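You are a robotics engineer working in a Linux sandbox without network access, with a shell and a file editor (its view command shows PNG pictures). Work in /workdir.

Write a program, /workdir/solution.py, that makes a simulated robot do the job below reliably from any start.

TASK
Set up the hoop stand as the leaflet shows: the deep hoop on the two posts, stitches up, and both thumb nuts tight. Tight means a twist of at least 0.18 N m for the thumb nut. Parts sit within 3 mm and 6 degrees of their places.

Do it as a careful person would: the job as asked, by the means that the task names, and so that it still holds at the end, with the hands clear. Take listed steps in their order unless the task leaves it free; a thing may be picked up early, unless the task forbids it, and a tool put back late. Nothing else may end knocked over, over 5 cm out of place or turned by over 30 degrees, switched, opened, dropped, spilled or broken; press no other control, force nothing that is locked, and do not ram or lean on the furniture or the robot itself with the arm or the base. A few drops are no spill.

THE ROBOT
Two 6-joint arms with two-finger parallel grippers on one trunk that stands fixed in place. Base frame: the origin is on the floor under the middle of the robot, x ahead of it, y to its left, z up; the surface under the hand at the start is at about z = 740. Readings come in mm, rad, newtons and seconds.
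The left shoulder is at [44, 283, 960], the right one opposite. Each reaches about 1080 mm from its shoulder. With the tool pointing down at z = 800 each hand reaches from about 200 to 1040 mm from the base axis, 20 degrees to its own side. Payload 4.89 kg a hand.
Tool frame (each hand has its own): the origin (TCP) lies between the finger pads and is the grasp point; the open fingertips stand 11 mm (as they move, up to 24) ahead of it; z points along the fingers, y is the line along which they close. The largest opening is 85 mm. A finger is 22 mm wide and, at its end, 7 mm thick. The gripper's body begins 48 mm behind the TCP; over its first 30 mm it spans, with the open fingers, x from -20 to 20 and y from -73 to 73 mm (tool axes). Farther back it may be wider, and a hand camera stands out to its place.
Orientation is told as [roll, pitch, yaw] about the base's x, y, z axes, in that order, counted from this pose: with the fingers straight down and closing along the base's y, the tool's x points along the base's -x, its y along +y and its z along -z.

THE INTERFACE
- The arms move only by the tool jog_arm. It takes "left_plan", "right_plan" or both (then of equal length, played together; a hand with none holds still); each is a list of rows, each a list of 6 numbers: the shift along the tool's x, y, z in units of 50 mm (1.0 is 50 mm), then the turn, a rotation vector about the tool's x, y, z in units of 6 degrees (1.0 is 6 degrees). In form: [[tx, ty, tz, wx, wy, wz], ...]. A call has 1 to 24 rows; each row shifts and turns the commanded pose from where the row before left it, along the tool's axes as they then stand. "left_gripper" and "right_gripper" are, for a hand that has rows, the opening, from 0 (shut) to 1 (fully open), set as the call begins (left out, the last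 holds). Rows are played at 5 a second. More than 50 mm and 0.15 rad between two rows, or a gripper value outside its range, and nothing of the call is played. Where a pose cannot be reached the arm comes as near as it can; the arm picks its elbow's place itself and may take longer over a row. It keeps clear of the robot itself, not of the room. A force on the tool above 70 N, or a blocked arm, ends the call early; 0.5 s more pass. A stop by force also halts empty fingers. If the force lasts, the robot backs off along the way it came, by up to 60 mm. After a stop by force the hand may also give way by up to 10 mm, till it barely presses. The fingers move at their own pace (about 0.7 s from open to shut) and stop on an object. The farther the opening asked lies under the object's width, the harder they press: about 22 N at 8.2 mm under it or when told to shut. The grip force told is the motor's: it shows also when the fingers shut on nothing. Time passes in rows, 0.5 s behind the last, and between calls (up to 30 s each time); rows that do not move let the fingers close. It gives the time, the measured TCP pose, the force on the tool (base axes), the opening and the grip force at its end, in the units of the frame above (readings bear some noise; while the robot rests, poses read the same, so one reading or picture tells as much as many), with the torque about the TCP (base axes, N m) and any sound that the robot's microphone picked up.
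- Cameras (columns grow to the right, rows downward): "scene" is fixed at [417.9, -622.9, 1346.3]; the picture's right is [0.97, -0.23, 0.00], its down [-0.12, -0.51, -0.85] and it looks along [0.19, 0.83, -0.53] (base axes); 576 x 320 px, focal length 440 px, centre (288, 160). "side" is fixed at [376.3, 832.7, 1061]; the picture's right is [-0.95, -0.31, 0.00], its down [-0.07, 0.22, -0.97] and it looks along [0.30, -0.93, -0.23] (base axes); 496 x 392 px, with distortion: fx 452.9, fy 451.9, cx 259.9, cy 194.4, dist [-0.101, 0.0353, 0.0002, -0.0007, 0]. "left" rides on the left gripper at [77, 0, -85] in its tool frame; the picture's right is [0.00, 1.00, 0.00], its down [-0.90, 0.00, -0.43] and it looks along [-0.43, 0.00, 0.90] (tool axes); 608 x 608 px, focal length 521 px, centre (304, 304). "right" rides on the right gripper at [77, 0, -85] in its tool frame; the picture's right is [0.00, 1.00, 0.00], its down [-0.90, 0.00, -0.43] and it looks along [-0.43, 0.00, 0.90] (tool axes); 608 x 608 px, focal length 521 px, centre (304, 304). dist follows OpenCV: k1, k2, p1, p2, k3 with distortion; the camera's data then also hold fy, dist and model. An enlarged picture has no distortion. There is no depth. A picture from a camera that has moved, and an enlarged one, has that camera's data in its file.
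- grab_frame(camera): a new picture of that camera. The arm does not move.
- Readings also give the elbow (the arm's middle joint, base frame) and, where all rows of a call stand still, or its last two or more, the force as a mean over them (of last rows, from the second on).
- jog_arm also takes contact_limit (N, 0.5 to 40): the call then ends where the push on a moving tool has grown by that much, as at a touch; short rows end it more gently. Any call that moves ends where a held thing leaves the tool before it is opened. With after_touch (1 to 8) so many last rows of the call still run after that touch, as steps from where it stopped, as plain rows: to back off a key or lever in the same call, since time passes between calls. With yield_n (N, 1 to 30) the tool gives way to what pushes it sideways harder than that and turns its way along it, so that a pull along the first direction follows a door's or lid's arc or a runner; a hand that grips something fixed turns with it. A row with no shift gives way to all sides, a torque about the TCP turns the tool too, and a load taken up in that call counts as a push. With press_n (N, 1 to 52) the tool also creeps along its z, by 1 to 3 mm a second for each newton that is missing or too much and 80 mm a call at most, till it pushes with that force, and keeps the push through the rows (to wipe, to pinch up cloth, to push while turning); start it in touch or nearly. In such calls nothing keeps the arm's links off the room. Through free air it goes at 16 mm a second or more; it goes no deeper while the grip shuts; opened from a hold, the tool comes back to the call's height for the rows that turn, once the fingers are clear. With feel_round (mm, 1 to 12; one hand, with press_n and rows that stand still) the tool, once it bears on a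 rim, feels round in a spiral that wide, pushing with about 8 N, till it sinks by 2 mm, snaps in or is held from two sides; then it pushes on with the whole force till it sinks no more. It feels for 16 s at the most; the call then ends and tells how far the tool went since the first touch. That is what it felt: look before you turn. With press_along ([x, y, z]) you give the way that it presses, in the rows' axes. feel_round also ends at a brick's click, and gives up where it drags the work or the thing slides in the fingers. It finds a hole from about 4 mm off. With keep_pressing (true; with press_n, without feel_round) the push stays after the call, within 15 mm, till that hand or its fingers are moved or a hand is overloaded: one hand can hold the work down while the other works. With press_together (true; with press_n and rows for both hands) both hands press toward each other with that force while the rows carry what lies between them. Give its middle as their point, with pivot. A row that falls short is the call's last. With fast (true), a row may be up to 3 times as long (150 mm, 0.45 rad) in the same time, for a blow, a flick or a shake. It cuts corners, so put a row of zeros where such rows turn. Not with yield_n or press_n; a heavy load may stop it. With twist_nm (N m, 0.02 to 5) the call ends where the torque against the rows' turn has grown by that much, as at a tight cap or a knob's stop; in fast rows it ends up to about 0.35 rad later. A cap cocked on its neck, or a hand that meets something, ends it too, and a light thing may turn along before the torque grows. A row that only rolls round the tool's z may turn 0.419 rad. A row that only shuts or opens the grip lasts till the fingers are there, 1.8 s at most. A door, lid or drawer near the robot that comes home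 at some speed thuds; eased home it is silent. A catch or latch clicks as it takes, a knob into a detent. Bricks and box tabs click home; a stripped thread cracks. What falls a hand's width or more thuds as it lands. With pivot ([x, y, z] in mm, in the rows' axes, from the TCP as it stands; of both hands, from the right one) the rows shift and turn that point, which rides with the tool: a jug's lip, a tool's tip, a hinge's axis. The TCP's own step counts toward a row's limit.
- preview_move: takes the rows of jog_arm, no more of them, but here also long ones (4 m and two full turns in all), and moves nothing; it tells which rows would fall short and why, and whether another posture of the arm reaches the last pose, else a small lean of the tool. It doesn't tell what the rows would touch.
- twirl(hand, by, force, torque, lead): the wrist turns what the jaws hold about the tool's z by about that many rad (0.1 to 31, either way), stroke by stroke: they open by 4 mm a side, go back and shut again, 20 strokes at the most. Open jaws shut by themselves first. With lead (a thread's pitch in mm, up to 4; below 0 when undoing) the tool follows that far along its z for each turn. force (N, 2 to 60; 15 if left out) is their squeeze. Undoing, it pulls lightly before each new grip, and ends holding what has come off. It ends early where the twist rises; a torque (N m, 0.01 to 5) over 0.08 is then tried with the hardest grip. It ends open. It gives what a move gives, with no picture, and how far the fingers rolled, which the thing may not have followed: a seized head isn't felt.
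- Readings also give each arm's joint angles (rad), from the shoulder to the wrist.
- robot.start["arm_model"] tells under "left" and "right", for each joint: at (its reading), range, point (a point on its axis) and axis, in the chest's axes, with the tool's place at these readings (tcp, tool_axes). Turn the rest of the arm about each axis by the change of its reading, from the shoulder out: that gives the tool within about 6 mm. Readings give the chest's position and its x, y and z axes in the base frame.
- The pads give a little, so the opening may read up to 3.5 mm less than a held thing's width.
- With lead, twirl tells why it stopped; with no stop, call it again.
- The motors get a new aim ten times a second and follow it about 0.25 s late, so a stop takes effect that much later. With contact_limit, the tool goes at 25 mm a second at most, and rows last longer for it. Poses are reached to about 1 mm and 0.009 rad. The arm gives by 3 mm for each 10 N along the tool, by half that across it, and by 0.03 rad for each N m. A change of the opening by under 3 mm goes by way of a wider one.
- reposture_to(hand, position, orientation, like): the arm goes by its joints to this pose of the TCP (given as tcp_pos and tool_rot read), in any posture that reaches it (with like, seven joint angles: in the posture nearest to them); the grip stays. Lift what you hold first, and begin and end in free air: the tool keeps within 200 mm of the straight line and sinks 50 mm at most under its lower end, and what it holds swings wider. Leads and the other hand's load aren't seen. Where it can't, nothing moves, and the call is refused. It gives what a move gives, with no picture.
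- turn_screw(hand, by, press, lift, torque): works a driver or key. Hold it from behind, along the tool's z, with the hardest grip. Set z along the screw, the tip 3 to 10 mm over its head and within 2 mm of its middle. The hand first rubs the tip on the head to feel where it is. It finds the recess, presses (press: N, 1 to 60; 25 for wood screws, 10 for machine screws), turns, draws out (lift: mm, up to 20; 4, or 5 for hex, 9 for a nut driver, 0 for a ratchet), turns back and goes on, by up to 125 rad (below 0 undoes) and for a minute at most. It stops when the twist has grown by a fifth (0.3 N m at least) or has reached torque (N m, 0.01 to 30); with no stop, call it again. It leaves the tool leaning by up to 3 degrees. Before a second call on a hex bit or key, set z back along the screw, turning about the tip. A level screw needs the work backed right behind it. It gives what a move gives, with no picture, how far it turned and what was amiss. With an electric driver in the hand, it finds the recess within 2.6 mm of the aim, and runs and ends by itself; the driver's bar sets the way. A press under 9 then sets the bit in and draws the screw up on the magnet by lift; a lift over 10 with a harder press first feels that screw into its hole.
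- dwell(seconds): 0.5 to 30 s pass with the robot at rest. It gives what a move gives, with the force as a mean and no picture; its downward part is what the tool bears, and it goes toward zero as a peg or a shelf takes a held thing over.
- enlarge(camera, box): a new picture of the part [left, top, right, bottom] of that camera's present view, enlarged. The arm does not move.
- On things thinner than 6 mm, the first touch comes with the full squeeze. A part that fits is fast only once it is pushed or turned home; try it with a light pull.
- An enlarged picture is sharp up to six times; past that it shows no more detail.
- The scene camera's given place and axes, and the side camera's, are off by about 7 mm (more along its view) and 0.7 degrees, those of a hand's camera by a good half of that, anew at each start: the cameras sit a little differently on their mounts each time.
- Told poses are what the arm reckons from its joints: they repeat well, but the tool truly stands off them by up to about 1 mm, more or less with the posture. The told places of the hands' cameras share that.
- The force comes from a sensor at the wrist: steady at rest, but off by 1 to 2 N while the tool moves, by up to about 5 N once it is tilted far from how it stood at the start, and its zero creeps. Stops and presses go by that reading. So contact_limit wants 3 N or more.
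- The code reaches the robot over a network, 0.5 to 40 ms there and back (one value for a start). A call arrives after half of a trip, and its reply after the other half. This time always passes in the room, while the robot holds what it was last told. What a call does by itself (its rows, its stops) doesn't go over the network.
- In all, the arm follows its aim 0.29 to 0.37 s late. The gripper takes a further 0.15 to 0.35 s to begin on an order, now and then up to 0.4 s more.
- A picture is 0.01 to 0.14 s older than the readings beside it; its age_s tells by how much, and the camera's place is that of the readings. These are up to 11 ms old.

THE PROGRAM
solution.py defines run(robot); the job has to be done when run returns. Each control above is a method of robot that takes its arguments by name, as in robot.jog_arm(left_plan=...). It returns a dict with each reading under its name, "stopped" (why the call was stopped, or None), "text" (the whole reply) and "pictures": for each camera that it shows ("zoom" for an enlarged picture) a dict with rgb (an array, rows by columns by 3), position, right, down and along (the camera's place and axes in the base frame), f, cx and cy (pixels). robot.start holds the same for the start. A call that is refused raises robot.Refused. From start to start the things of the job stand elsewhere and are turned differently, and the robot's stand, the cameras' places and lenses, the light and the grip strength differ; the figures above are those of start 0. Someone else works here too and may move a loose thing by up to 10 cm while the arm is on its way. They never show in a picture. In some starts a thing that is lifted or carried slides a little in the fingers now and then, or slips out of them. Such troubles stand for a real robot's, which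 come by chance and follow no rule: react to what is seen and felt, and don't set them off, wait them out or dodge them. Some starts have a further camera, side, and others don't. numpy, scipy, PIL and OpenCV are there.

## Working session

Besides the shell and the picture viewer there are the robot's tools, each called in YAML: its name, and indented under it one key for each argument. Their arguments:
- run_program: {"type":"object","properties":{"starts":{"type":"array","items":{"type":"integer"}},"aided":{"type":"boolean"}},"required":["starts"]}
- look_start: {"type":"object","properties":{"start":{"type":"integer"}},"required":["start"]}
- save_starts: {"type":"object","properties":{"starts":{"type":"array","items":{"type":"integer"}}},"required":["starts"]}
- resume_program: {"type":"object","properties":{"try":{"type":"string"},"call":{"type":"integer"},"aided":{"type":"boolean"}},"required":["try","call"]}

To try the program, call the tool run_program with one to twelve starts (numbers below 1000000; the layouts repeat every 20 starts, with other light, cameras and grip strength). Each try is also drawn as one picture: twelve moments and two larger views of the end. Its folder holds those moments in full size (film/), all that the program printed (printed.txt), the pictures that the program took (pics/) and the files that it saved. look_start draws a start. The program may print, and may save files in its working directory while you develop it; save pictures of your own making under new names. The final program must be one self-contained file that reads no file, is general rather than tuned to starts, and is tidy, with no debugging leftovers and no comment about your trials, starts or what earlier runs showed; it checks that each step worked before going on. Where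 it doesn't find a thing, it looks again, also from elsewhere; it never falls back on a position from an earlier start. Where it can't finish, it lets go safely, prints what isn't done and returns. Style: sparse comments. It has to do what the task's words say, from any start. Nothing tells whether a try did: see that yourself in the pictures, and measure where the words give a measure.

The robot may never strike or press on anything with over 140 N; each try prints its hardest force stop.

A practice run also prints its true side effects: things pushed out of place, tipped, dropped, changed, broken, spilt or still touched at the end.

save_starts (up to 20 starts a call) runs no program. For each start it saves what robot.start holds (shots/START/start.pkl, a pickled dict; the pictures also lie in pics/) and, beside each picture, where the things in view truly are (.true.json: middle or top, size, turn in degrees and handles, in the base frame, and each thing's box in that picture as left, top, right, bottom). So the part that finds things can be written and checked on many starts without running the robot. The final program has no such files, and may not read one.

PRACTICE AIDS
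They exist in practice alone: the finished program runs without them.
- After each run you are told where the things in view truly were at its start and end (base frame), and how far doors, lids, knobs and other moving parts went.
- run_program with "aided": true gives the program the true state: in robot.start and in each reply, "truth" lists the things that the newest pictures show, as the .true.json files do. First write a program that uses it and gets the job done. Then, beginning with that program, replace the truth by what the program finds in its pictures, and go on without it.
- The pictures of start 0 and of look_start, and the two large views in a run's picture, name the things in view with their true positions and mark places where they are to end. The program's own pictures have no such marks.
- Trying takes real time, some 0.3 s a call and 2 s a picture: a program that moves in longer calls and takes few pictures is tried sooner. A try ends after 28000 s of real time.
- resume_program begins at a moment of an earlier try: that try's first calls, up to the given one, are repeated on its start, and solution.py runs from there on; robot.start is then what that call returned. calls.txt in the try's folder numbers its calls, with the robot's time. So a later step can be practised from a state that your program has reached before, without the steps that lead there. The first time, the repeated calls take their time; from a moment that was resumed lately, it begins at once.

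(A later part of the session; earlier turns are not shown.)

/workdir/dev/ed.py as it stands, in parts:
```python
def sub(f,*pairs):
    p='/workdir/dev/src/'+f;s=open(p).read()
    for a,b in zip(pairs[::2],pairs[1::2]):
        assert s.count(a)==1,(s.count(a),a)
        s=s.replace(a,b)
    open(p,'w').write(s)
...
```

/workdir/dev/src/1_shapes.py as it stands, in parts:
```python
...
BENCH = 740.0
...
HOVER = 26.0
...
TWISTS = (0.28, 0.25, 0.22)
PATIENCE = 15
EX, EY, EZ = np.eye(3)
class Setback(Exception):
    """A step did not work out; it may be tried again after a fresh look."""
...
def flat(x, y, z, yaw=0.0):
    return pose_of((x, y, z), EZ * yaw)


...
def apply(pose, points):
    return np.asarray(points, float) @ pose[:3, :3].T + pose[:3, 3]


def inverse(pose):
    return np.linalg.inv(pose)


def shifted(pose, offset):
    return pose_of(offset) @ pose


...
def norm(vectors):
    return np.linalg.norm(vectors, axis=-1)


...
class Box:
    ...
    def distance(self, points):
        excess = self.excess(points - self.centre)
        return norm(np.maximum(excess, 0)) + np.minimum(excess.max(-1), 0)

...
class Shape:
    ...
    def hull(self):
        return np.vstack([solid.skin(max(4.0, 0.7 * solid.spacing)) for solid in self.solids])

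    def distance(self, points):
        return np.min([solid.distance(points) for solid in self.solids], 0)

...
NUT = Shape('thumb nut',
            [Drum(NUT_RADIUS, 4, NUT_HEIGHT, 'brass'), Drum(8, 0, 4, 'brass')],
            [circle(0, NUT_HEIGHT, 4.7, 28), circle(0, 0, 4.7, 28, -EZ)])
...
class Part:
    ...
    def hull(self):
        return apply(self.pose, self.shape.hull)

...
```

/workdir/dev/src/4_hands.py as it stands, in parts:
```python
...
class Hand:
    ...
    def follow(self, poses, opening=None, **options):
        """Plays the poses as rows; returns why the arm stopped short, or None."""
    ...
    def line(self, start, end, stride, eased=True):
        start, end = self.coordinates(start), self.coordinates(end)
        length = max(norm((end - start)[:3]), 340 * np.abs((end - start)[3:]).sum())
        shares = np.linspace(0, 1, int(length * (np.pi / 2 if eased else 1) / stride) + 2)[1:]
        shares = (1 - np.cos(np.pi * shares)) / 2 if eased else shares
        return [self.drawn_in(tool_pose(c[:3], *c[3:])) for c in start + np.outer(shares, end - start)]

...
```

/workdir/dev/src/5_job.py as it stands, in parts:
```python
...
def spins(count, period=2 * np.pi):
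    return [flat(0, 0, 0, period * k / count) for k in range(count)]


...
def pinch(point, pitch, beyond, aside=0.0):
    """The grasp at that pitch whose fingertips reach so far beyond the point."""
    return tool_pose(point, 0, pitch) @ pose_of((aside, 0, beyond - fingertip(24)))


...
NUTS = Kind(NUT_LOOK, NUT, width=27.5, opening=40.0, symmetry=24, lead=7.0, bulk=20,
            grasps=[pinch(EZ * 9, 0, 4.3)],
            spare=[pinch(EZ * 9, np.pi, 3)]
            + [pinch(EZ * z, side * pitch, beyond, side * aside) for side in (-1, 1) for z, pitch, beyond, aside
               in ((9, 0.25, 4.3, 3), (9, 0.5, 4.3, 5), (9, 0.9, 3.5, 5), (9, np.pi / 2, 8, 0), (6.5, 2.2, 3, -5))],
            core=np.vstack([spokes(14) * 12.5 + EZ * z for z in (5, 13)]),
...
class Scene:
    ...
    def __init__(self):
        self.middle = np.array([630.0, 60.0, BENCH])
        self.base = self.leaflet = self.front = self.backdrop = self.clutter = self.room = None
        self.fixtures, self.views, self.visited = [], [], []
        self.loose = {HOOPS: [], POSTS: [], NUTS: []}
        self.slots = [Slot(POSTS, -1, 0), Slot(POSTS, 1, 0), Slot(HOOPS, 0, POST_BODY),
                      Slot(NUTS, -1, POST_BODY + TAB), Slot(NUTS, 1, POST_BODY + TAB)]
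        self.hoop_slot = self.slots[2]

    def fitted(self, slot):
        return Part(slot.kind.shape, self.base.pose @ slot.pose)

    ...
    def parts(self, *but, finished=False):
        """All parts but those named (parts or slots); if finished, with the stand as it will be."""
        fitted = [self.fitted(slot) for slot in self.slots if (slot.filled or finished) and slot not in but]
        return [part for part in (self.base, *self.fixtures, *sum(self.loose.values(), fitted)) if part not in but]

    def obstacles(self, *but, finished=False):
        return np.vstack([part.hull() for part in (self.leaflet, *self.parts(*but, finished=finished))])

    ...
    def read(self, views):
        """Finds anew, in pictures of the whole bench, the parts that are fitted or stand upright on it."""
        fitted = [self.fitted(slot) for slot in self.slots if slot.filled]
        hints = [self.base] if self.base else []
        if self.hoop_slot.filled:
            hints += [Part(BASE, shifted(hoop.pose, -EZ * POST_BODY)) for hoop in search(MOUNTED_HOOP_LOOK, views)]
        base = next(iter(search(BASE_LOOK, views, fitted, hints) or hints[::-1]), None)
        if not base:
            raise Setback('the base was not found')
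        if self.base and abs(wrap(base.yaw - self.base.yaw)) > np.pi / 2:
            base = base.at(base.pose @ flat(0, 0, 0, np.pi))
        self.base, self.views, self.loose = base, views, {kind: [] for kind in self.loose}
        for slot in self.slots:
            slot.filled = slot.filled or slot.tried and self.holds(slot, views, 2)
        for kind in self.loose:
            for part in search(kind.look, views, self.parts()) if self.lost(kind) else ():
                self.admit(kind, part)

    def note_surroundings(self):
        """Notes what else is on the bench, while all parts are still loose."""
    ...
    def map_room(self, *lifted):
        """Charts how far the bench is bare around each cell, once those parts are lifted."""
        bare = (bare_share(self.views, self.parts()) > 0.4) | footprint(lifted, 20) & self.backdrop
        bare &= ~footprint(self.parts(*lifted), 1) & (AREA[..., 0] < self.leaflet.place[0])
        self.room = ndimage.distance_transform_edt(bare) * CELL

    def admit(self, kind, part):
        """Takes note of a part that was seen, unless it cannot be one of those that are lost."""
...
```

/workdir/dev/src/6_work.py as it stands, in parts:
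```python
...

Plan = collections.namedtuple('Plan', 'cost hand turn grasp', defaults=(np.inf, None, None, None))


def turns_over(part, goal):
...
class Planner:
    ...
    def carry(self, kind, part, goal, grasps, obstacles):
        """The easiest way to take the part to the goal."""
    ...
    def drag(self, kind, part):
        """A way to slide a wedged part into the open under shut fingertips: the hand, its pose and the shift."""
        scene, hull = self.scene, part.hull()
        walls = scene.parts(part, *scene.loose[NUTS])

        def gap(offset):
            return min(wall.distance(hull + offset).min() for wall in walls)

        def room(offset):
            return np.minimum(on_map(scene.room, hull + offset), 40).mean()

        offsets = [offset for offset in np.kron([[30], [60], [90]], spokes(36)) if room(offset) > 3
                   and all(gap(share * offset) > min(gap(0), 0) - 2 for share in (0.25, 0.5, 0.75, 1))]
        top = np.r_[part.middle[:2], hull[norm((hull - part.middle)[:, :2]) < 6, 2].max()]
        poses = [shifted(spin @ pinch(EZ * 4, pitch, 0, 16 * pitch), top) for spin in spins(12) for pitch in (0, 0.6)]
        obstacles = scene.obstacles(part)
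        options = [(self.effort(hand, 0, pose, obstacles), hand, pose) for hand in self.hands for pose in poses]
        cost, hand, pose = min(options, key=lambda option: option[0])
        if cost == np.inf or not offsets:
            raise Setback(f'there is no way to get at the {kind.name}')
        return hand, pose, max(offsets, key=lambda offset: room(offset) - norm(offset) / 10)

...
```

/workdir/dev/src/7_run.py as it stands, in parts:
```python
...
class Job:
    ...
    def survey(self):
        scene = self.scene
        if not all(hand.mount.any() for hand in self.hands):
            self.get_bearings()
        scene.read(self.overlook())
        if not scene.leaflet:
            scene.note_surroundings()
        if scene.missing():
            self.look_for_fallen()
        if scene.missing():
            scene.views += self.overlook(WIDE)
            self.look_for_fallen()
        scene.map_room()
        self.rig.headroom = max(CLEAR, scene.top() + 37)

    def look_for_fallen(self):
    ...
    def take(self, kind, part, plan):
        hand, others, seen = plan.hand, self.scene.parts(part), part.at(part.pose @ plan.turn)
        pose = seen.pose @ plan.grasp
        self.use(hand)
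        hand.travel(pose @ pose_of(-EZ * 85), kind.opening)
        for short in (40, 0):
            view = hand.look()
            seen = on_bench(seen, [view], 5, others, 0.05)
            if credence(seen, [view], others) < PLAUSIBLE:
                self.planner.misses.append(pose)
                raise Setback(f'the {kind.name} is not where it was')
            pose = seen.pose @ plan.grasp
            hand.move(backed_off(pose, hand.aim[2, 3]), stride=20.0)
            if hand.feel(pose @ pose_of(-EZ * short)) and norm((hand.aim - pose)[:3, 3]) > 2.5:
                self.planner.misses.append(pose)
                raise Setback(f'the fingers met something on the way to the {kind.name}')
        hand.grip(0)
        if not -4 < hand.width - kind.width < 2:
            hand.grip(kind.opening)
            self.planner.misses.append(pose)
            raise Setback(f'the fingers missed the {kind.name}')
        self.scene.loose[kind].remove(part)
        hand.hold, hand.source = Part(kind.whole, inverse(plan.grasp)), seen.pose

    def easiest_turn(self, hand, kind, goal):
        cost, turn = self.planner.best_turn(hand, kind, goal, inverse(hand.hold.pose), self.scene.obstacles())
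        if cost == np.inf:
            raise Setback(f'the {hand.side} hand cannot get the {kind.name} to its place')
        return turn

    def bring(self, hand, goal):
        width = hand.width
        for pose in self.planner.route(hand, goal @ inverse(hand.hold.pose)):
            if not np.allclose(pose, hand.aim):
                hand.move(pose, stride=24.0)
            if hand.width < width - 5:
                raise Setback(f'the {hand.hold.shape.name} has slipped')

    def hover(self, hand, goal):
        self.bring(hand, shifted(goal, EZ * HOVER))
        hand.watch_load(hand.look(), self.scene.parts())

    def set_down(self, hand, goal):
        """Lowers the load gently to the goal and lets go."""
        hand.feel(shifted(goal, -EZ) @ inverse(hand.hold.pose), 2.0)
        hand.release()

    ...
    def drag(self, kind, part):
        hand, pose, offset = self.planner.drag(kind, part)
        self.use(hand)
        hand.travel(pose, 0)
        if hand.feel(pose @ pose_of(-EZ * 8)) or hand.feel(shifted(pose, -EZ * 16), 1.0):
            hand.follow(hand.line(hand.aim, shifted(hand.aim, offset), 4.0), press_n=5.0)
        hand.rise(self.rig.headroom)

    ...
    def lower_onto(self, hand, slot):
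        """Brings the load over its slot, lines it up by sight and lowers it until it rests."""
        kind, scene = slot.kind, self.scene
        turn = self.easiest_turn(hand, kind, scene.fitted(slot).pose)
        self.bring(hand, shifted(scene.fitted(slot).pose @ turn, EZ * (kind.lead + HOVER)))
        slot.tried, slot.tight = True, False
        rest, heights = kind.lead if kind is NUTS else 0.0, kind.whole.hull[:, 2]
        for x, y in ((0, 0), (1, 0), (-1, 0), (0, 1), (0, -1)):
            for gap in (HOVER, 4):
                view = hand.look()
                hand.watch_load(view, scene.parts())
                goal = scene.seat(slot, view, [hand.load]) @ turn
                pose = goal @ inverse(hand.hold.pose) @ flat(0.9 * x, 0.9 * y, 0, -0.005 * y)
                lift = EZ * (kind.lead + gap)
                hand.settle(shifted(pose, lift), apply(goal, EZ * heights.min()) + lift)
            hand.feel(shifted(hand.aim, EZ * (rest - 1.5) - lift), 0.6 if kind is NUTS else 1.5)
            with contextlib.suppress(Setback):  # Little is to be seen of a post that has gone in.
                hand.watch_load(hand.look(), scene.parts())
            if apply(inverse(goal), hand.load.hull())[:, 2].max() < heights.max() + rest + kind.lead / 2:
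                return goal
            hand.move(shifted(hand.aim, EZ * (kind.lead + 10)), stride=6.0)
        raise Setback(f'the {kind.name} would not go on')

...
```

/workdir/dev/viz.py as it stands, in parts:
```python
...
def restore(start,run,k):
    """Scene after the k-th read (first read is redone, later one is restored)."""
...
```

View /workdir/dev/v.png

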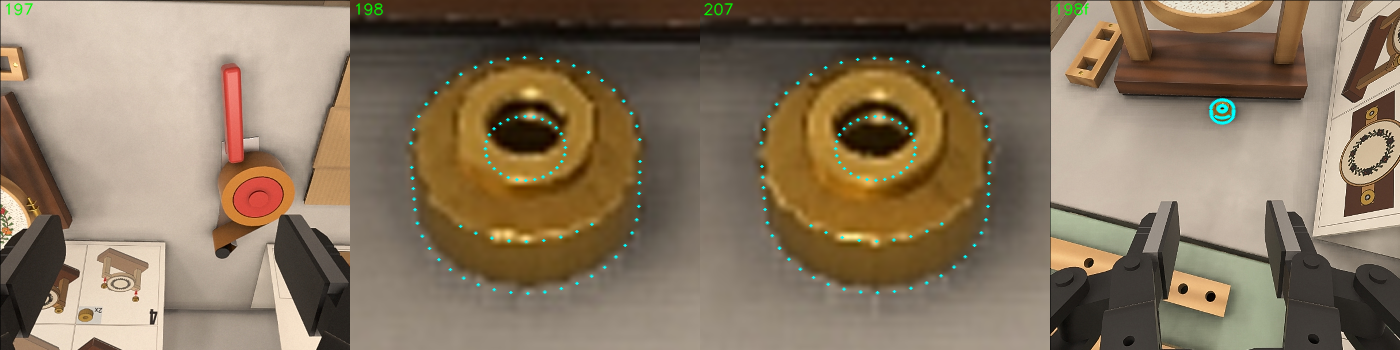

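```bash
cd /workdir/dev; cat src/3_search.py; cat dbg.py dbg2.py x_quick.py x_drop.py x_flip.py
```

```text
# ---------------------------------------------------------------- searching the bench

CELL = 2.0
AREA = np.stack(np.meshgrid(np.arange(300, 1000, CELL), np.arange(-400, 550, CELL), [0], indexing='ij'), -1)[:, :, 0]


def rings(*radii):
    return np.vstack([spokes(int(4 * radius) + 4) * radius for radius in radii])


def patch(x, y):
    return grid(ticks(x, CELL), ticks(y, CELL), [0])


def frame(x, y):
    return np.vstack([grid(ticks(x, CELL), [-y, y], [0]), grid([-x, x], ticks(y, CELL), [0])])


class Look:
    """How a resting shape looks from above.

    Each sign is (height, points, colour, whether the points show that colour); rests are the poses
    that the shape may then have, and period is the turn after which the signs repeat.
    """

    def __init__(self, shape, rests, period, signs, tries):
        self.shape, self.rests, self.period, self.signs, self.tries = shape, rests, period, signs, tries
        self.size = max(norm(points).max() for _, points, _, _ in signs)
        self.yaws = np.linspace(0, period, int(period * self.size / 9) + 1, endpoint=False)

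    def guesses(self, view):
        """Yields the poses at which the picture's colours fit best."""
        maps = {(z, colour): view.colour(colour, AREA + EZ * z) for z, _, colour, _ in self.signs}
        best, best_yaw = np.zeros((2, *AREA.shape[:2]))
        for yaw in self.yaws:
            score = 1.0
            for z, points, colour, shown in self.signs:
                cells = np.round(apply(flat(0, 0, 0, yaw), points)[:, :2] / CELL).astype(int)
                kernel = np.zeros((2 * np.abs(cells).max() + 1,) * 2, np.float32)
                np.add.at(kernel, tuple((cells + len(kernel) // 2).T), 1 / len(cells))
                share = cv2.filter2D(maps[z, colour], -1, kernel, borderType=cv2.BORDER_CONSTANT)
                score = score * (share if shown else 1 - share)
            best_yaw[score > best], best = yaw, np.maximum(best, score)
        for _ in range(self.tries):
            cell = np.unravel_index(best.argmax(), best.shape)
            if best[cell] < 0.12:
                return
            yield flat(*AREA[cell], best_yaw[cell])
            best[norm(AREA - AREA[cell]) < 16] = 0


BASE_LOOK = Look(BASE, [flat(0, 0, BENCH + BASE_HEIGHT)], np.pi,
                 [(BENCH + 24, patch(112, 42), 'walnut', True), (BENCH + 24, frame(124, 54), 'walnut', False)], 2)
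HOOP_LOOK, MOUNTED_HOOP_LOOK = (
    Look(HOOP, [flat(0, 0, z)], np.pi,
         [(z + CLOTH, rings(64), 'beech', True), (z + CLOTH, rings(10, 52, 57), 'steel', True),
          (z + CLOTH, grid([-98, -78, -74, -70, 70, 74, 78, 98], ticks(10, CELL), [0]), 'beech', True)], 1)
    for z in (BENCH, BENCH + BASE_HEIGHT + POST_BODY))
NUT_LOOK = Look(NUT, [flat(0, 0, BENCH), flat(0, 0, BENCH) @ upended(7)], 0.0,
                [(BENCH + 12, rings(8, 10, 12), 'brass', True), (BENCH + 12, rings(17, 19), 'brass', False)], 6)
POST_LOOK = Look(POST, [flat(0, 0, BENCH + TENON, yaw) for yaw in np.arange(6) * np.pi / 12], 0.0,
                 [(BENCH + z, rings(7, 11), 'beech', True) for z in (30, 50, 70, 90, 103)]
                 + [(BENCH + 103, rings(21), 'beech', False), (BENCH + 123, rings(1, 2), 'beech', False)], 6)


def on_bench(part, views, reach, others=(), sag=0.5):
    """The resting part fitted within that reach of where it is thought to be."""
    swing = {NUT: 0.0, POST: 0.13}.get(part.shape, 0.07)
    part = slide_flat(part, views, reach, swing, others)
    if views[0].calibrated:
        return refine(part, views, (5, 5, sag if swing else 0.1, 0, 0, swing), others)
    axes = np.array([EX, EY, unit(views[0].eye - part.place)])
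    part = slide(part, views, grid(ticks(7, 1), ticks(7, 1), ticks(15, 2.5)) @ axes, others=others)
    return refine(slide_flat(part, views, 2, swing / 2, others), views, (5, 5, 5, 0.02, 0.02, swing), others)


def sightings(look, views, others=(), hints=()):
    """Fits of parts with that look to single pictures, the most credible first."""
    scored = []
    for view in views:
        guesses = [Part(look.shape, guess @ rest) for guess in look.guesses(view) for rest in look.rests]
        for guess in (*guesses, *hints):
            part = on_bench(guess, [view], 7 + look.size / 10, others)
            scored.append((credence(part, [view], others), part))
    return [part for score, part in sorted(scored, key=lambda pair: -pair[0]) if score > CREDIBLE]


def search(look, views, others=(), hints=()):
    """The parts with that look that several pictures show, the best supported first."""
    scored, tried = [], []
    for part in sightings(look, views, others, hints):
        if all(norm(part.place - place) > 2.5 for place in tried):
            tried.append(part.place)
            shown = witnesses(part, views, others)
            if len(shown) >= 2:
                part = on_bench(part, shown, 0, others, 0.1)
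                scored.append((len(shown) * credence(part, shown, others), part))
    found = []
    for _, part in sorted(scored, key=lambda pair: -pair[0]):
        if not any(part.overlaps(other) for other in found):
            found.append(part)
    return found


def on_map(chart, points):
    """Looks the points up in a chart that has a value for each cell of AREA."""
    return sample(chart.astype(np.float32), (points - AREA[0, 0])[..., 1::-1] / CELL)


def footprint(parts, margin):
    return np.any([part.distance(AREA + EZ * part.middle[2]) < margin for part in parts], 0)


def bare_share(views, others):
    """For each cell of the bench, the share of the pictures that see it in which it is bare."""
    points = AREA + EZ * BENCH
    seen = [view.sees(points, others) for view in views]
    return sum(view.colour('bench', points) * mask for view, mask in zip(views, seen)) / np.maximum(sum(seen), 1)


def stands_out(view, others, backdrop, points):
    """Which of the points look yellow, or are seen against the base, the cloth or what was bare bench."""
    pixels = view.project(points)
    behind = view.on_plane(pixels, BENCH)
    plain, yellow = on_map(backdrop, behind) > 0.9, view.colour('yellow', points) > 0.6
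    for part in others:
        clear = ~part.hides(view.eye, behind, 4.0)
        plain &= clear | (part.shape is BASE)
        yellow &= clear | (part.shape is not NUT)
    for cloth in (part.point(z=CLOTH) for part in others if part.shape is HOOP):
        plain |= norm(view.on_plane(pixels, cloth[2]) - cloth) < 57
    return plain | yellow


def loose_matter(views, others, backdrop, points):
    """How surely each point, going by the pictures, lies in wood or brass that is none of the known parts."""
    warm = np.array([view.colour('warm', points) > 0.7 for view in views])
    likely, surety = warm.sum(0) >= 2, np.zeros(len(points))
    for other in others:
        likely[likely] = other.distance(points[likely]) > 4
    seen = np.array([view.sees(points[likely], others) for view in views])
    warm = warm[:, likely] & seen
    telling = (warm & [stands_out(view, others, backdrop, points[likely]) for view in views]).sum(0)
    surety[likely] = ((warm.sum(0) >= 0.8 * seen.sum(0)) & (telling >= 2)) * telling / (seen.sum(0) + 1)
    return surety


def tumble(core, cloud, views, others, random):
    """The pose near the cloud, and outside the other parts, in which the core best covers wood or brass."""
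    count, kept, lever = 800, 100, norm(core - core.mean(0)).max()
    corner = cloud.min(0) - 20
    near = np.zeros(np.int_(np.ptp(cloud, axis=0) / 4) + 11, bool)
    near[tuple(np.int_((cloud - corner) / 4).T)] = True
    near = ndimage.binary_dilation(near, iterations=3)
    for other in others:
        near[near] = other.distance(corner + 4 * np.argwhere(near) + 2) > -1
    arms = core - core.mean(0)
    turns = Rotation.random(count, random)
    places = random.choice(cloud, count) - turns.apply(random.choice(arms, count))
    for step in np.geomspace(lever / 4, 0.4, 40):
        points = arms @ turns.as_matrix().transpose(0, 2, 1) + places[:, None]
        allowed = ndimage.map_coordinates(near, (points - corner).T / 4 - 0.5, order=0).T & (points[..., 2] > BENCH)
        best = np.argsort(-(sum(view.colour('warm', points) for view in views) * allowed).mean(1))[:kept]
        parents = np.resize(best, count)
        shifts, swings = random.normal(0, step, (2, count, 3)) * (np.arange(count) >= kept)[:, None]
        places, turns = places[parents] + shifts, Rotation.from_rotvec(swings / lever) * turns[parents]
    return pose_of(places[0], turns[0].as_rotvec()) @ pose_of(-core.mean(0))


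def levelled(part):
    """The part turned onto its nearest side."""
    if part.shape is NUT:
        part = part.at(part.pose @ flat(0, 0, 0, bearing(part.pose[2])))
    up = max([*part.pose[:3, :3].T, *-part.pose[:3, :3].T], key=lambda axis: axis[2])
    return part.at(turned(part.pose, unit(np.cross(up, EZ)) * np.arccos(min(up[2], 1)), part.middle))


# ======== DEBUG (development builds only)
import pickle as _pk, time as _tm
_LOG = []
_TRUTH = {}
def note(*a):
    with open('log.txt', 'a') as f:
        with np.printoptions(suppress=True, precision=2, linewidth=200):
            print(*a, file=f)
_ask = Rig.ask
_N = [0]
def _ask2(self, control, **k):
    try:
        r = _ask(self, control, **k)
    except Setback as e:
        note('REFUSED', control, e); raise
    _N[0] += 1
    self.last = r
    if 'clock' in r and 'left_tcp_pos' in r:
        h = k.get('hand') or ('left' if 'left_plan' in k else 'right')
        note('  #%d' % _N[0], control, h[0], len(k.get(h + '_plan', [])), {a: (round(b, 2) if isinstance(b, float) else b) for a, b in k.items() if 'plan' not in a and a != 'hand'},
             't', r['clock'], r[h + '_tcp_pos'], r[h + '_tool_rot'], 'F', r[h + '_contact_force'], 'T', r[h + '_torque'], 'w', r[h + '_gripper_width'], r[h + '_gripper_force'],
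             'STOP ' + r['stopped'] if r['stopped'] else '', {a: b for a, b in r.items() if a not in _K and a not in self.robot.start and 'joints allow' not in a} or '')
    return r
_K = {'stopped', 'text', 'pictures', 'truth'}
Rig.ask = _ask2
_vinit = View.__init__
_RIG = []
_rinit = Rig.__init__
def _rinit2(self, robot):
    _rinit(self, robot); _RIG.append(self)
Rig.__init__ = _rinit2
def _vinit2(self, picture, mount, fingers):
    _vinit(self, picture, mount, fingers)
    self.index = len(_LOG); _LOG.append(1)
    last = _RIG[0].last
    side = [s for s in ('left', 'right') if norm(np.array(_RIG[0].readings[s + '_tcp_pos']) - fingers.place) < 1][0]
    pic = dict(picture); pic['rgb'] = cv2.imencode('.jpg', self.rgb[..., ::-1], [cv2.IMWRITE_JPEG_QUALITY, 98, cv2.IMWRITE_JPEG_SAMPLING_FACTOR, cv2.IMWRITE_JPEG_SAMPLING_FACTOR_444])[1]
    with open('views.pkl', 'ab') as f:
        _pk.dump(dict(pic=pic, mount=np.array(mount), pose=fingers.pose, side=side, width=_RIG[0].readings[side + '_gripper_width'], truth=last.get('truth'), call=_N[0]), f)
    note('  view', self.index, side)
    t = last.get('truth') or []
    for x in t['things'] if isinstance(t, dict) else t:
        if x['name'] in ('square post', 'thumb nut', 'deep embroidery hoop', 'hoop stand base'): _TRUTH[x['name'], tuple(x['centre'])] = x['yaw'], x['tilt']
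View.__init__ = _vinit2
import warnings; warnings.filterwarnings('ignore', message='Gimbal')

def _desc(x):
    if isinstance(x, Part): return '%s%s r%s' % (x.shape.name[0], np.round(x.place, 1).tolist(), np.round(Rotation.from_matrix(x.pose[:3, :3]).as_euler('xyz'), 3).tolist())
    if isinstance(x, Hand): return x.side
    if isinstance(x, Slot): return '%s%+d' % (x.kind.name, x.end)
    if isinstance(x, Kind): return x.shape.name
    if isinstance(x, Look): return x.shape.name
    if isinstance(x, View): return 'v%d' % x.index
    if isinstance(x, np.ndarray): return '%s z%s' % (np.round(x[:3, 3], 1).tolist(), np.round(x[:3, 2], 2).tolist()) if x.shape == (4, 4) else str(np.round(x, 4).tolist()) if x.size < 8 else '%d@%s' % (len(x), x.mean(0).round().tolist())
    if isinstance(x, (tuple, list)): return '(' + ', '.join(map(_desc, x)) + ')' if len(x) < 4 else '[%d from %s]' % (len(x), _desc(x[0]))
    if isinstance(x, (float, np.floating)): return '%.3f' % x
    return str(x) if isinstance(x, (int, str, bool, np.bool_, type(None))) else ''
def _draw(view, part):
    with open('fits.pkl', 'ab') as f:
        _pk.dump((view.index, [k for k, v in globals().items() if v is part.shape][0], part.pose), f)
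def _trace(cls, name, pre=True, extra=None):
    if not hasattr(cls, name): return
    f = getattr(cls, name)
    def g(*a, **k):
        if pre: note('>', name, *map(_desc, a))
        t = _tm.process_time()
        try: r = f(*a, **k)
        except Setback as e:
            if not getattr(e, 'told', 0): note('!!', name, e, _last() if _LAST and ('not where' in str(e) or 'not sit' in str(e)) else ''); e.told = 1
            raise
        t = _tm.process_time() - t
        if r is not None or extra: note('<', name, _desc(r) if r is not None else '', extra(r, *a, **k) if extra else '', '(%.0f s)' % t if t > 4 else '')
        return r
    setattr(cls, name, g)
_LAST = []
_cred = credence
def credence(part, views, others=()):
    r = _cred(part, views, others); _LAST[:] = [part, views, others, r]; return r
def _last(*a, **k):
    part, views, others, r = _LAST; _draw(views[0], part)
    return '%s %s %s' % (_desc(views[0]), _desc(part), np.round(support(part, views[0], others), 2))
def _state(r, s, *a):
    name = lambda p: ([k for k, v in globals().items() if v is p.shape][0], p.pose)
    with open('states.pkl', 'ab') as f:
        _pk.dump(dict(views=[v.index for v in s.views], middle=s.middle, base=s.base.pose, slots=[(t.tried, t.filled, t.tight) for t in s.slots],
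                      loose={k.name: [name(p) for p in v] for k, v in s.loose.items()}), f)
    return '; '.join(map(_desc, [s.base] + sum(s.loose.values(), []))) + ' filled ' + ''.join(str(int(t.filled)) for t in s.slots) + ' TRUE ' + '; '.join(
        '%s %s y%d t%d' % (k[0].split()[-1], [int(c) for c in k[1]], *v) for k, v in _TRUTH.items() if v[1] > 2)
_EV = []
_evid = evidence
def evidence(part, views, others=()):
    r = _evid(part, views, others)
    if len(views) == 5: _EV.append((r.mean(), part, r))
    return r
def _seen(r, s, kind, cloud, views, *a):
    _, part, ev = max(_EV[-6 * len(kind.guises):], key=lambda e: e[0]); _EV.clear()
    for v in views: _draw(v, part)
    return '%s %s %s lost %d' % (_desc(views[0]), _desc(part), ev.round(2), s.lost(kind))
for _n in ('survey', 'take', 'lower_onto', 'fill', 'shift', 'tighten', 'run_down', 'turn_over', 'drag'): _trace(Job, _n)
_trace(Job, 'calibrate', False, lambda r, s, h, *a: _desc(h) + _desc(h.mount))
_trace(Planner, 'fit', False)
_trace(Planner, 'detour', False); _trace(Planner, 'drag', False)
_trace(Job, 'set_down'); _trace(Planner, 'route', False, lambda r, s, h, e: '%s' % [p[:3, 3].round().tolist() for p in r])
_trace(Scene, 'measure_nut', False, _last)
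_trace(Scene, 'read', False, _state)
_strays = Scene.strays
def _strays2(s):
    r = _strays(s); note('< strays', *map(_desc, r[:3])); return r
Scene.strays = _strays2
_trace(Scene, 'identify', True, _seen)
_trace(Scene, 'track', False, _last)
_trace(Scene, 'holds', False, _last)
_trace(Hand, 'watch_load', False, lambda r, h, *a: _last() + ' hold ' + _desc(h.hold))
_overlook = Job.overlook
def _overlook2(self, *a):
    _TRUTH.clear(); return _overlook(self, *a)
Job.overlook = _overlook2
import resource as _rs
_run0 = Job.run
def _run1(self):
    _run0(self); note('PEAK MB', _rs.getrusage(_rs.RUSAGE_SELF).ru_maxrss // 1024, 'cpu', int(_tm.process_time()))
Job.run = _run1

def _quick(self, slot): slot.tight = True
Job.tighten = _quick
PATIENCE = 8

_follow = Hand.follow
_take = Job.take
_DROP = dict(rows=None, rng=None, count={})
_RATE = dict(post=0.3, hoop=0.6)
def _take2(self, kind, part, plan):
    _take(self, kind, part, plan)
    if _DROP['rng'] is None: _DROP['rng'] = np.random.default_rng(int(abs(plan.hand.mount[0]) * 1e6))
    r = _DROP['rng']; n = _DROP['count'].get(kind.name, 0)
    _DROP['rows'] = int(r.integers(4, 30)) if r.random() < _RATE.get(kind.name, 0.6) and n < 1 + (kind is NUTS) else None
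    _DROP['kind'] = kind.name
Job.take = _take2
def _follow2(self, poses, opening=None, **options):
    k = _DROP['rows']
    if not self.hold or k is None or options or opening is not None: return _follow(self, poses, opening, **options)
    if k >= len(poses):
        _DROP['rows'] -= len(poses); return _follow(self, poses, opening, **options)
    _DROP['rows'] = None; _DROP['count'][_DROP['kind']] = _DROP['count'].get(_DROP['kind'], 0) + 1
    if k and _follow(self, poses[:k]): raise Setback('real stop before a drop')
    _follow(self, poses[k:k + 4], self.width + 5)
    note('!! DROP', _DROP['kind'], self.pose[:3, 3]); self.hold = None
    raise Setback('made to drop it')
Hand.follow = _follow2

_work = Job.work
def _work2(self):
    if not getattr(self, 'flipped', 0):
        self.flipped = 1; sc = self.scene
        if int(abs(self.hands[0].mount[0]) * 1e6) % 3:
            self.fill(sc.slots[0]); self.fill(sc.slots[1])
        keep = HOOP.patches, globals()['PLAUSIBLE']
        HOOP.patches = (); globals()['PLAUSIBLE'] = 0.05
        part = sc.loose[HOOPS][0]; part.pose = part.pose @ upended(8)
        try:
            for _ in range(2):
                if sc.loose[HOOPS][0].tilt > 1: self.shift(sc.hoop_slot, sc.loose[HOOPS][0])
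        finally: HOOP.patches, globals()['PLAUSIBLE'] = keep
        raise Setback('flipped on purpose')
    _work(self)
Job.work = _work2
```

```bash
cd /workdir; n=$(grep -n 'would not go on' runs/024_start114/log.txt | head -1 | cut -d: -f1); sed -n "$((n-110)),$((n+12))p" runs/024_start114/log.txt | grep -v '^  view' | grep -v "jog_arm . 1 {}" | sed -e 's/, /,/g' -e 's/; the commanded pose.*//' -e 's/ T \[[^]]*\]//' | cut -c1-210 | head -50
```

```text
  #240 jog_arm r 8 {'contact_limit': 4.0} t 582.7 [759.9,-101.3,767.4] [-0.002,0.0,0.265] F [-1.2,-0.7,0.8] w 39.9 0.0  
  #241 jog_arm r 3 {'right_gripper': 0.0} t 584.5 [759.9,-101.4,767.0] [-0.002,0.0,0.265] F [-0.9,-0.4,0.5] w 28.0 33.9  {'left_mean force': [0.5,0.04,0.01],'right_mean force': [-1.07,-0.05,0.78]}
> lower_onto  right thumb nut-1
< route [4 from [758.7,-101.7,808.1] z[0.0,-0.0,-1.0]] [[759.0,-102.0,808.0],[729.0,-154.0,808.0],[697.0,30.0,930.0],[697.0,30.0,930.0]] 
  #242 jog_arm r 3 {} t 586.6 [759.3,-101.8,807.1] [-0.002,0.0,0.265] F [-0.8,0.1,-0.6] w 28.0 34.2  
  #243 jog_arm r 4 {} t 588.0 [729.4,-153.5,807.4] [-0.002,0.0,0.265] F [-0.3,0.0,-0.8] w 28.0 34.1  
  #244 jog_arm r 15 {} t 591.7 [696.6,29.7,928.6] [-0.002,-0.002,0.213] F [-0.3,-0.7,0.3] w 28.0 33.7  
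< watch_load  v89 t[695.5,29.7,901.5] r[-0.002,0.016,0.213] [0.89 0.68 0.88  nan] hold t[1.1,0.3,27.1] r[-3.142,-0.018,3.142] 
< track  v89 h[782.4,49.7,855.0] r[-0.0,0.0,0.213] [0.8   nan 0.96  nan] 
< watch_load  v90 t[695.6,30.8,901.1] r[0.002,-0.001,0.213] [0.88 0.68 0.91  nan] hold t[1.0,0.6,26.8] r[-3.142,-0.018,-3.142] 
< track  v90 h[782.3,49.9,855.1] r[-0.0,0.0,0.212] [0.78  nan 0.96  nan] 
  #252 jog_arm r 2 {} t 598.0 [698.0,31.1,915.9] [0.004,-0.026,0.212] F [-2.4,-0.8,19.8] w 27.6 33.5  
  #258 jog_arm r 10 {'contact_limit': 4.0} t 603.9 [697.6,30.7,913.1] [0.004,-0.026,0.213] F [-1.3,-0.2,3.3] w 27.3 33.7 STOP stopped in row 6 (right hand): the force on the tool changed by as much as was asked
< watch_load  v91 t[697.0,31.3,890.7] r[0.004,-0.003,0.213] [0.84 0.71 0.91  nan] hold t[1.1,0.6,22.3] r[3.142,-0.023,-3.142] 
  #260 jog_arm r 5 {} t 605.8 [697.4,30.7,928.8] [0.005,-0.028,0.213] F [-0.7,0.0,-0.6] w 27.3 33.2  
< watch_load  v92 t[696.7,31.1,906.5] r[0.005,-0.004,0.213] [0.81 0.75 0.92  nan] hold t[1.2,0.5,22.3] r[-3.142,-0.024,-3.142] 
< track  v92 h[782.0,49.8,855.0] r[-0.0,-0.0,0.214] [0.73  nan 1.    nan] 
< watch_load  v93 t[695.4,30.7,900.7] r[0.005,-0.004,0.213] [0.85 0.93 0.97  nan] hold t[1.5,0.5,22.3] r[3.142,-0.024,-3.142] 
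< track  v93 h[782.0,49.9,855.0] r[-0.0,-0.0,0.213] [0.82  nan 0.95  nan] 
  #264 jog_arm r 2 {} t 608.5 [697.1,30.9,912.8] [0.007,-0.033,0.213] F [-3.0,-1.3,23.0] w 27.3 34.2  
  #270 jog_arm r 10 {'contact_limit': 4.0} t 614.6 [697.5,31.0,912.9] [0.009,-0.042,0.213] F [-0.9,-0.5,3.4] w 27.3 33.9 STOP stopped in row 6 (right hand): the force on the tool changed by as much as was asked
< watch_load  v94 t[696.9,31.6,890.5] r[0.009,-0.033,0.213] [0.87 0.71 0.87  nan] hold t[1.4,0.5,22.3] r[3.141,-0.009,-3.142] 
  #272 jog_arm r 5 {} t 616.5 [697.5,30.5,928.7] [0.008,-0.04,0.213] F [-0.5,-0.3,-0.9] w 27.3 34.0  
< watch_load  v95 t[697.1,31.3,906.5] r[0.008,-0.031,0.213] [0.85 0.54 0.95  nan] hold t[1.1,0.6,22.1] r[3.141,-0.009,-3.142] 
< track  v95 h[782.5,49.9,855.0] r[-0.0,-0.0,0.214] [0.77  nan 1.    nan] 
  #274 jog_arm r 2 {} t 618.0 [698.3,29.8,922.8] [0.002,-0.005,0.215] F [-1.0,0.0,0.3] w 27.3 34.2  
< watch_load  v96 t[697.6,31.6,900.0] r[0.002,0.003,0.215] [0.81 0.68 0.96  nan] hold t[1.1,0.5,22.0] r[3.141,-0.008,-3.142] 
< track  v96 h[782.3,49.8,855.0] r[-0.0,-0.0,0.213] [0.84  nan 0.95  nan] 
  #280 jog_arm r 2 {} t 622.8 [698.5,30.7,912.9] [0.007,-0.014,0.215] F [-2.1,0.2,22.6] w 27.3 33.4  
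  #286 jog_arm r 10 {'contact_limit': 4.0} t 628.9 [699.3,31.1,912.7] [0.005,-0.017,0.215] F [-1.3,0.0,4.5] w 27.3 33.8 STOP stopped in row 6 (right hand): the force on the tool changed by as much as was asked
< watch_load  v97 t[698.5,31.5,890.9] r[0.005,-0.009,0.215] [0.77 0.71 0.91  nan] hold t[1.1,0.5,21.8] r[3.141,-0.008,-3.142] 
  #288 jog_arm r 5 {} t 630.8 [699.2,30.7,927.4] [0.003,-0.015,0.215] F [-1.0,0.4,-0.6] w 27.3 34.0  
< watch_load  v98 t[698.4,31.2,905.7] r[0.003,-0.008,0.215] [0.82 0.5  0.93  nan] hold t[1.0,0.6,21.7] r[3.141,-0.007,-3.142] 
< track  v98 h[782.8,50.1,855.0] r[-0.0,-0.0,0.213] [0.76  nan 1.    nan] 
< watch_load  v99 t[695.8,31.2,900.5] r[0.002,0.017,0.215] [0.91 0.86 0.98  nan] hold t[1.8,0.6,21.2] r[3.141,-0.026,-3.142] 
< track  v99 h[782.8,50.0,855.1] r[-0.0,-0.0,0.212] [0.83  nan 0.95  nan] 
  #296 jog_arm r 2 {} t 637.0 [698.6,31.1,912.9] [-0.003,-0.037,0.214] F [-2.7,-1.3,24.2] w 26.9 33.8  
  #302 jog_arm r 10 {'contact_limit': 4.0} t 643.3 [698.7,32.1,913.0] [0.0,-0.033,0.22] F [-1.5,-0.3,5.8] w 26.9 33.7 STOP stopped in row 7 (right hand): the force on the tool changed by as much as was asked
< watch_load  v100 t[697.8,32.5,891.9] r[-0.0,-0.005,0.22] [0.92 0.75 0.9   nan] hold t[1.5,0.6,21.1] r[3.141,-0.028,-3.142] 
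  #304 jog_arm r 5 {} t 645.2 [698.9,31.8,927.8] [-0.002,-0.033,0.22] F [-0.9,0.0,-0.7] w 26.9 33.5  
< watch_load  v101 t[697.7,32.1,906.4] r[-0.002,-0.006,0.22] [0.85 0.61 0.95  nan] hold t[1.8,0.6,21.3] r[3.141,-0.027,-3.142] 
< track  v101 h[782.6,50.4,855.1] r[-0.0,-0.0,0.211] [0.71  nan 1.    nan] 
< watch_load  v102 t[696.9,29.9,902.6] r[-0.003,0.003,0.204] [0.86 0.75 0.96  nan] hold t[1.8,0.4,21.2] r[3.141,-0.027,-3.142] 
< track  v102 h[782.9,50.4,855.0] r[-0.0,-0.0,0.212] [0.8   nan 0.98  nan] 
  #313 jog_arm r 2 {} t 652.2 [699.3,32.5,913.1] [0.019,-0.04,0.204] F [-2.0,0.3,21.8] w 26.9 33.9  
  #318 jog_arm r 10 {'contact_limit': 4.0} t 657.1 [699.1,31.2,913.5] [0.014,-0.044,0.206] F [-1.0,-0.1,3.6] w 26.9 33.6 STOP stopped in row 5 (right hand): the force on the tool changed by as much as was asked
< watch_load  v103 t[698.1,31.8,892.2] r[0.014,-0.017,0.206] [0.9  0.79 0.93  nan] hold t[1.8,0.5,21.3] r[3.141,-0.027,-3.142] 
  #320 jog_arm r 5 {} t 659.0 [699.3,30.8,929.2] [0.012,-0.042,0.206] F [-0.7,-0.2,-0.9] w 26.9 34.2  
!! lower_onto the thumb nut would not go on 
< route [4 from [697.5,30.3,970.5] z[0.04,0.02,-1.0]] [[697.0,30.0,970.0],[697.0,30.0,970.0],[760.0,-102.0,851.0],[760.0,-102.0,821.0]] 
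```

```bash
cd /workdir; dev/lg 024_start119 170 | tail -60
```

```text
< read 00000 TRUE
> take  post p[574,-38,760] [4 from 9.307]
> take  post p[575,17,760] [4 from 9.009]
> take  hoop h[718,163,740] [4 from 12]
> take  nut t[538,-174,740] [4 from 7.626]
> take  nut t[816,-75,740] [4 from 11]
!! DROP nut [778  -0.5 893]
< read 11110 TRUE nut [855,8,750] y-106 t37
< strays 98@[851,7,755] 50@[918,116,862] 29@[886,-103,762]
< identify  v60 t[859,8.5,744] r[0.569,0.19,-1.556] [0.86 0.87 0.96] lost 0
< detour ([4 from 23],[811,88,740] z[0,0,1])  
> take  nut t[859,8.5,744] r[0.569,0.19,-1.556] [4 from 23]
!! take the fingers met something on the way to the nut 
< read 11110 TRUE nut [857,8,750] y-109 t29
< detour ([4 from 23],[811,-11,740] z[0,0,1])  
> take  nut t[855,6.2,740] [4 from 23]
!! take the nut is not where it was v75 t[855,6.3,740] [0.32 0.64 0.74  nan]
< read 11110 TRUE nut [857,8,750] y-109 t29
< detour ([4 from 29],[811,-11,740] z[0,0,1])  
> take  nut t[856,7.5,740] [4 from 29]
!! DROP nut [866  52 812]
< read 11110 TRUE nut [826,59,747] y-78 t180
< detour ([4 from 9.268],[811,88,754])
> take  nut t[826,58,754] r[3.142,-0,0] [4 from 9.268]
!! take the nut is not where it was v95 t[830,59,754] r[-3.142,0,2.88] [0.   0.07 0.    nan]
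< read 11110 TRUE nut [788,144,747] y-77 t180
< detour ([4 from 44],[755,141,753] z[-0.5,0.87,0])  
> take  nut t[788,143,754] r[-3.142,-0,0] [4 from 44]
!! take the nut is not where it was v105 t[784,140,754] r[-3.142,-0,-0.524] [nan nan nan nan]
< read 11110 TRUE nut [788,144,747] y-77 t180
< detour ([4 from 50],[755,141,753] z[-0.5,0.87,0])  
> take  nut t[788,143,754] r[3.142,0,0] [4 from 50]
< detour ([4 from 41],[711,148,740] z[0,0,1])  
> take  nut t[755,141,753] r[-2.094,1.571,0] [4 from 41]
> take  nut t[711,148,740] [4 from 7.545]
PEAK MB 372 cpu 328
```

```bash
cd /workdir/dev; export OMP_NUM_THREADS=1; cat > e1.py <<'EOF'
from ed import *
sub('6_work.py',
"""        poses = [shifted(spin @ pinch(EZ * 4, pitch, 0, 16 * pitch), top) for spin in spins(12) for pitch in (0, 0.6)]
""","""        poses = [shifted(spin @ touch, top) for spin in spins(24) for touch in TOUCHES]
""",
"""defaults=(np.inf, None, None, None))
""","""defaults=(np.inf, None, None, None))
TOUCHES = [pinch(EZ * 4, 0, 0)] + [pinch((x, 0, 4), pitch, 0, 10) for pitch in (0.35, 0.6, 0.85) for x in (0, 6)]
""")
sub('7_run.py',
"""            hand.follow(hand.line(hand.aim, shifted(hand.aim, offset), 4.0), press_n=5.0)
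""","""            down = (-hand.aim[2, :3]).tolist()
            hand.follow(hand.line(hand.aim, shifted(hand.aim, offset), 4.0), press_n=5.0, press_along=down)
""",
"""                self.planner.misses.append(pose)
                raise Setback(f'the {kind.name} is not where it was')
""","""                self.planner.misses.append(pose)
                self.scene.doubted.append(part.place)
                raise Setback(f'the {kind.name} is not where it was')
""",
"""            self.look_for_fallen()
        scene.map_room()
""","""            self.look_for_fallen()
        scene.doubted.clear()
        scene.map_room()
""",
"""        self.bring(hand, shifted(scene.fitted(slot).pose @ turn, EZ * (kind.lead + HOVER)))
        slot.tried, slot.tight = True, False
""","""        slot.tried, slot.tight = True, False
        self.bring(hand, shifted(scene.fitted(slot).pose @ turn, EZ * (kind.lead + HOVER)))
""")
sub('5_job.py',
"self.fixtures, self.views, self.visited = [], [], []","self.fixtures, self.views, self.visited, self.doubted = [], [], [], []",
"""                self.admit(kind, part)

    def note""","""                if all(norm(part.place - place) > 3 for place in self.doubted):
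                    self.admit(kind, part)

    def note""")
sub('1_shapes.py','PATIENCE = 15','PATIENCE = 20')
EOF
python3 e1.py; cd ..; sh dev/build.sh; cd dev; cat > t18.py <<'EOF'
from viz import *
for st,run,k in ((102,24,-1),(114,24,8),(114,24,6),(114,24,9)):
    sc,pl,L,last=restore(st,run,k)
    if not sc.loose[NUTS]: continue
    p=sc.loose[NUTS][0];sc.map_room(p);t=time.time()
    try:
        h,pose,off=pl.drag(NUTS,p);print(st,k,h.side,pose[:3,3],pose[:3,2],off,time.time()-t)
    except Setback as e: print(e)
EOF
python3 t18.py
```

```text
102 -1 right [641.18 159.06 781.01] [ 0.73 -0.19 -0.66] [-29.54   5.21   0.00] 1.6394975185394287
114 8 right [814.53 -22.48 782.98] [-0.15  0.55 -0.83] [ 51.96 -30.00   0.00] 1.8689897060394287
114 6 right [814.56 -21.55 783.00] [-0.15  0.55 -0.83] [ 38.57 -45.96   0.00] 1.7693893909454346
114 9 right [813.98 -22.16 782.97] [-0.15  0.55 -0.83] [ 51.96 -30.00   0.00] 1.6442666053771973
```

```bash
cd /workdir; cat > dev/x_wedge.py <<'EOF'

_workw = Job.work
def _workw2(self):
    if not getattr(self, 'wedged', 0):
        self.wedged = 1; sc = self.scene
        rng = np.random.default_rng(int(abs(self.hands[0].mount[0]) * 1e6))
        nut = sc.loose[NUTS][0]
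        for _ in range(30):
            goal = sc.base.pose @ flat(rng.uniform(-95, 95), rng.choice([-1, 1]) * rng.uniform(59.5, 64), -30)
            goal[2, 3] = BENCH
            if min(p.distance(Part(NUT, goal).hull()).min() for p in sc.parts(nut, sc.base)) < 3: continue
            plan = self.planner.carry(NUTS, nut, goal, NUTS.grasps, sc.obstacles(nut))
            if plan.hand: break
        note('!! WEDGE', goal[:3, 3], apply(inverse(sc.base.pose), goal[:3, 3]))
        self.take(NUTS, nut, plan)
        goal = goal @ self.easiest_turn(plan.hand, NUTS, goal)
        self.hover(plan.hand, goal); self.set_down(plan.hand, goal)
        sc.hoop_slot.tried = True
        raise Setback('wedged on purpose')
    _workw(self)
Job.work = _workw2
EOF
sh dev/build.sh dev/dbg.py dev/dbg2.py dev/x_quick.py dev/x_wedge.py; cat dev/build.sh; df -h /workdir | tail -1; du -sh runs
```

```text
cd /workdir; cat dev/src/[0-9]_*.py > dev/sol.py
if [ -n "$1" ]; then cat dev/sol.py "$@" > solution.py; else cp dev/sol.py solution.py; fi
/dev/vda        252G  7.6G   74G  10% /
6.1G	runs
```

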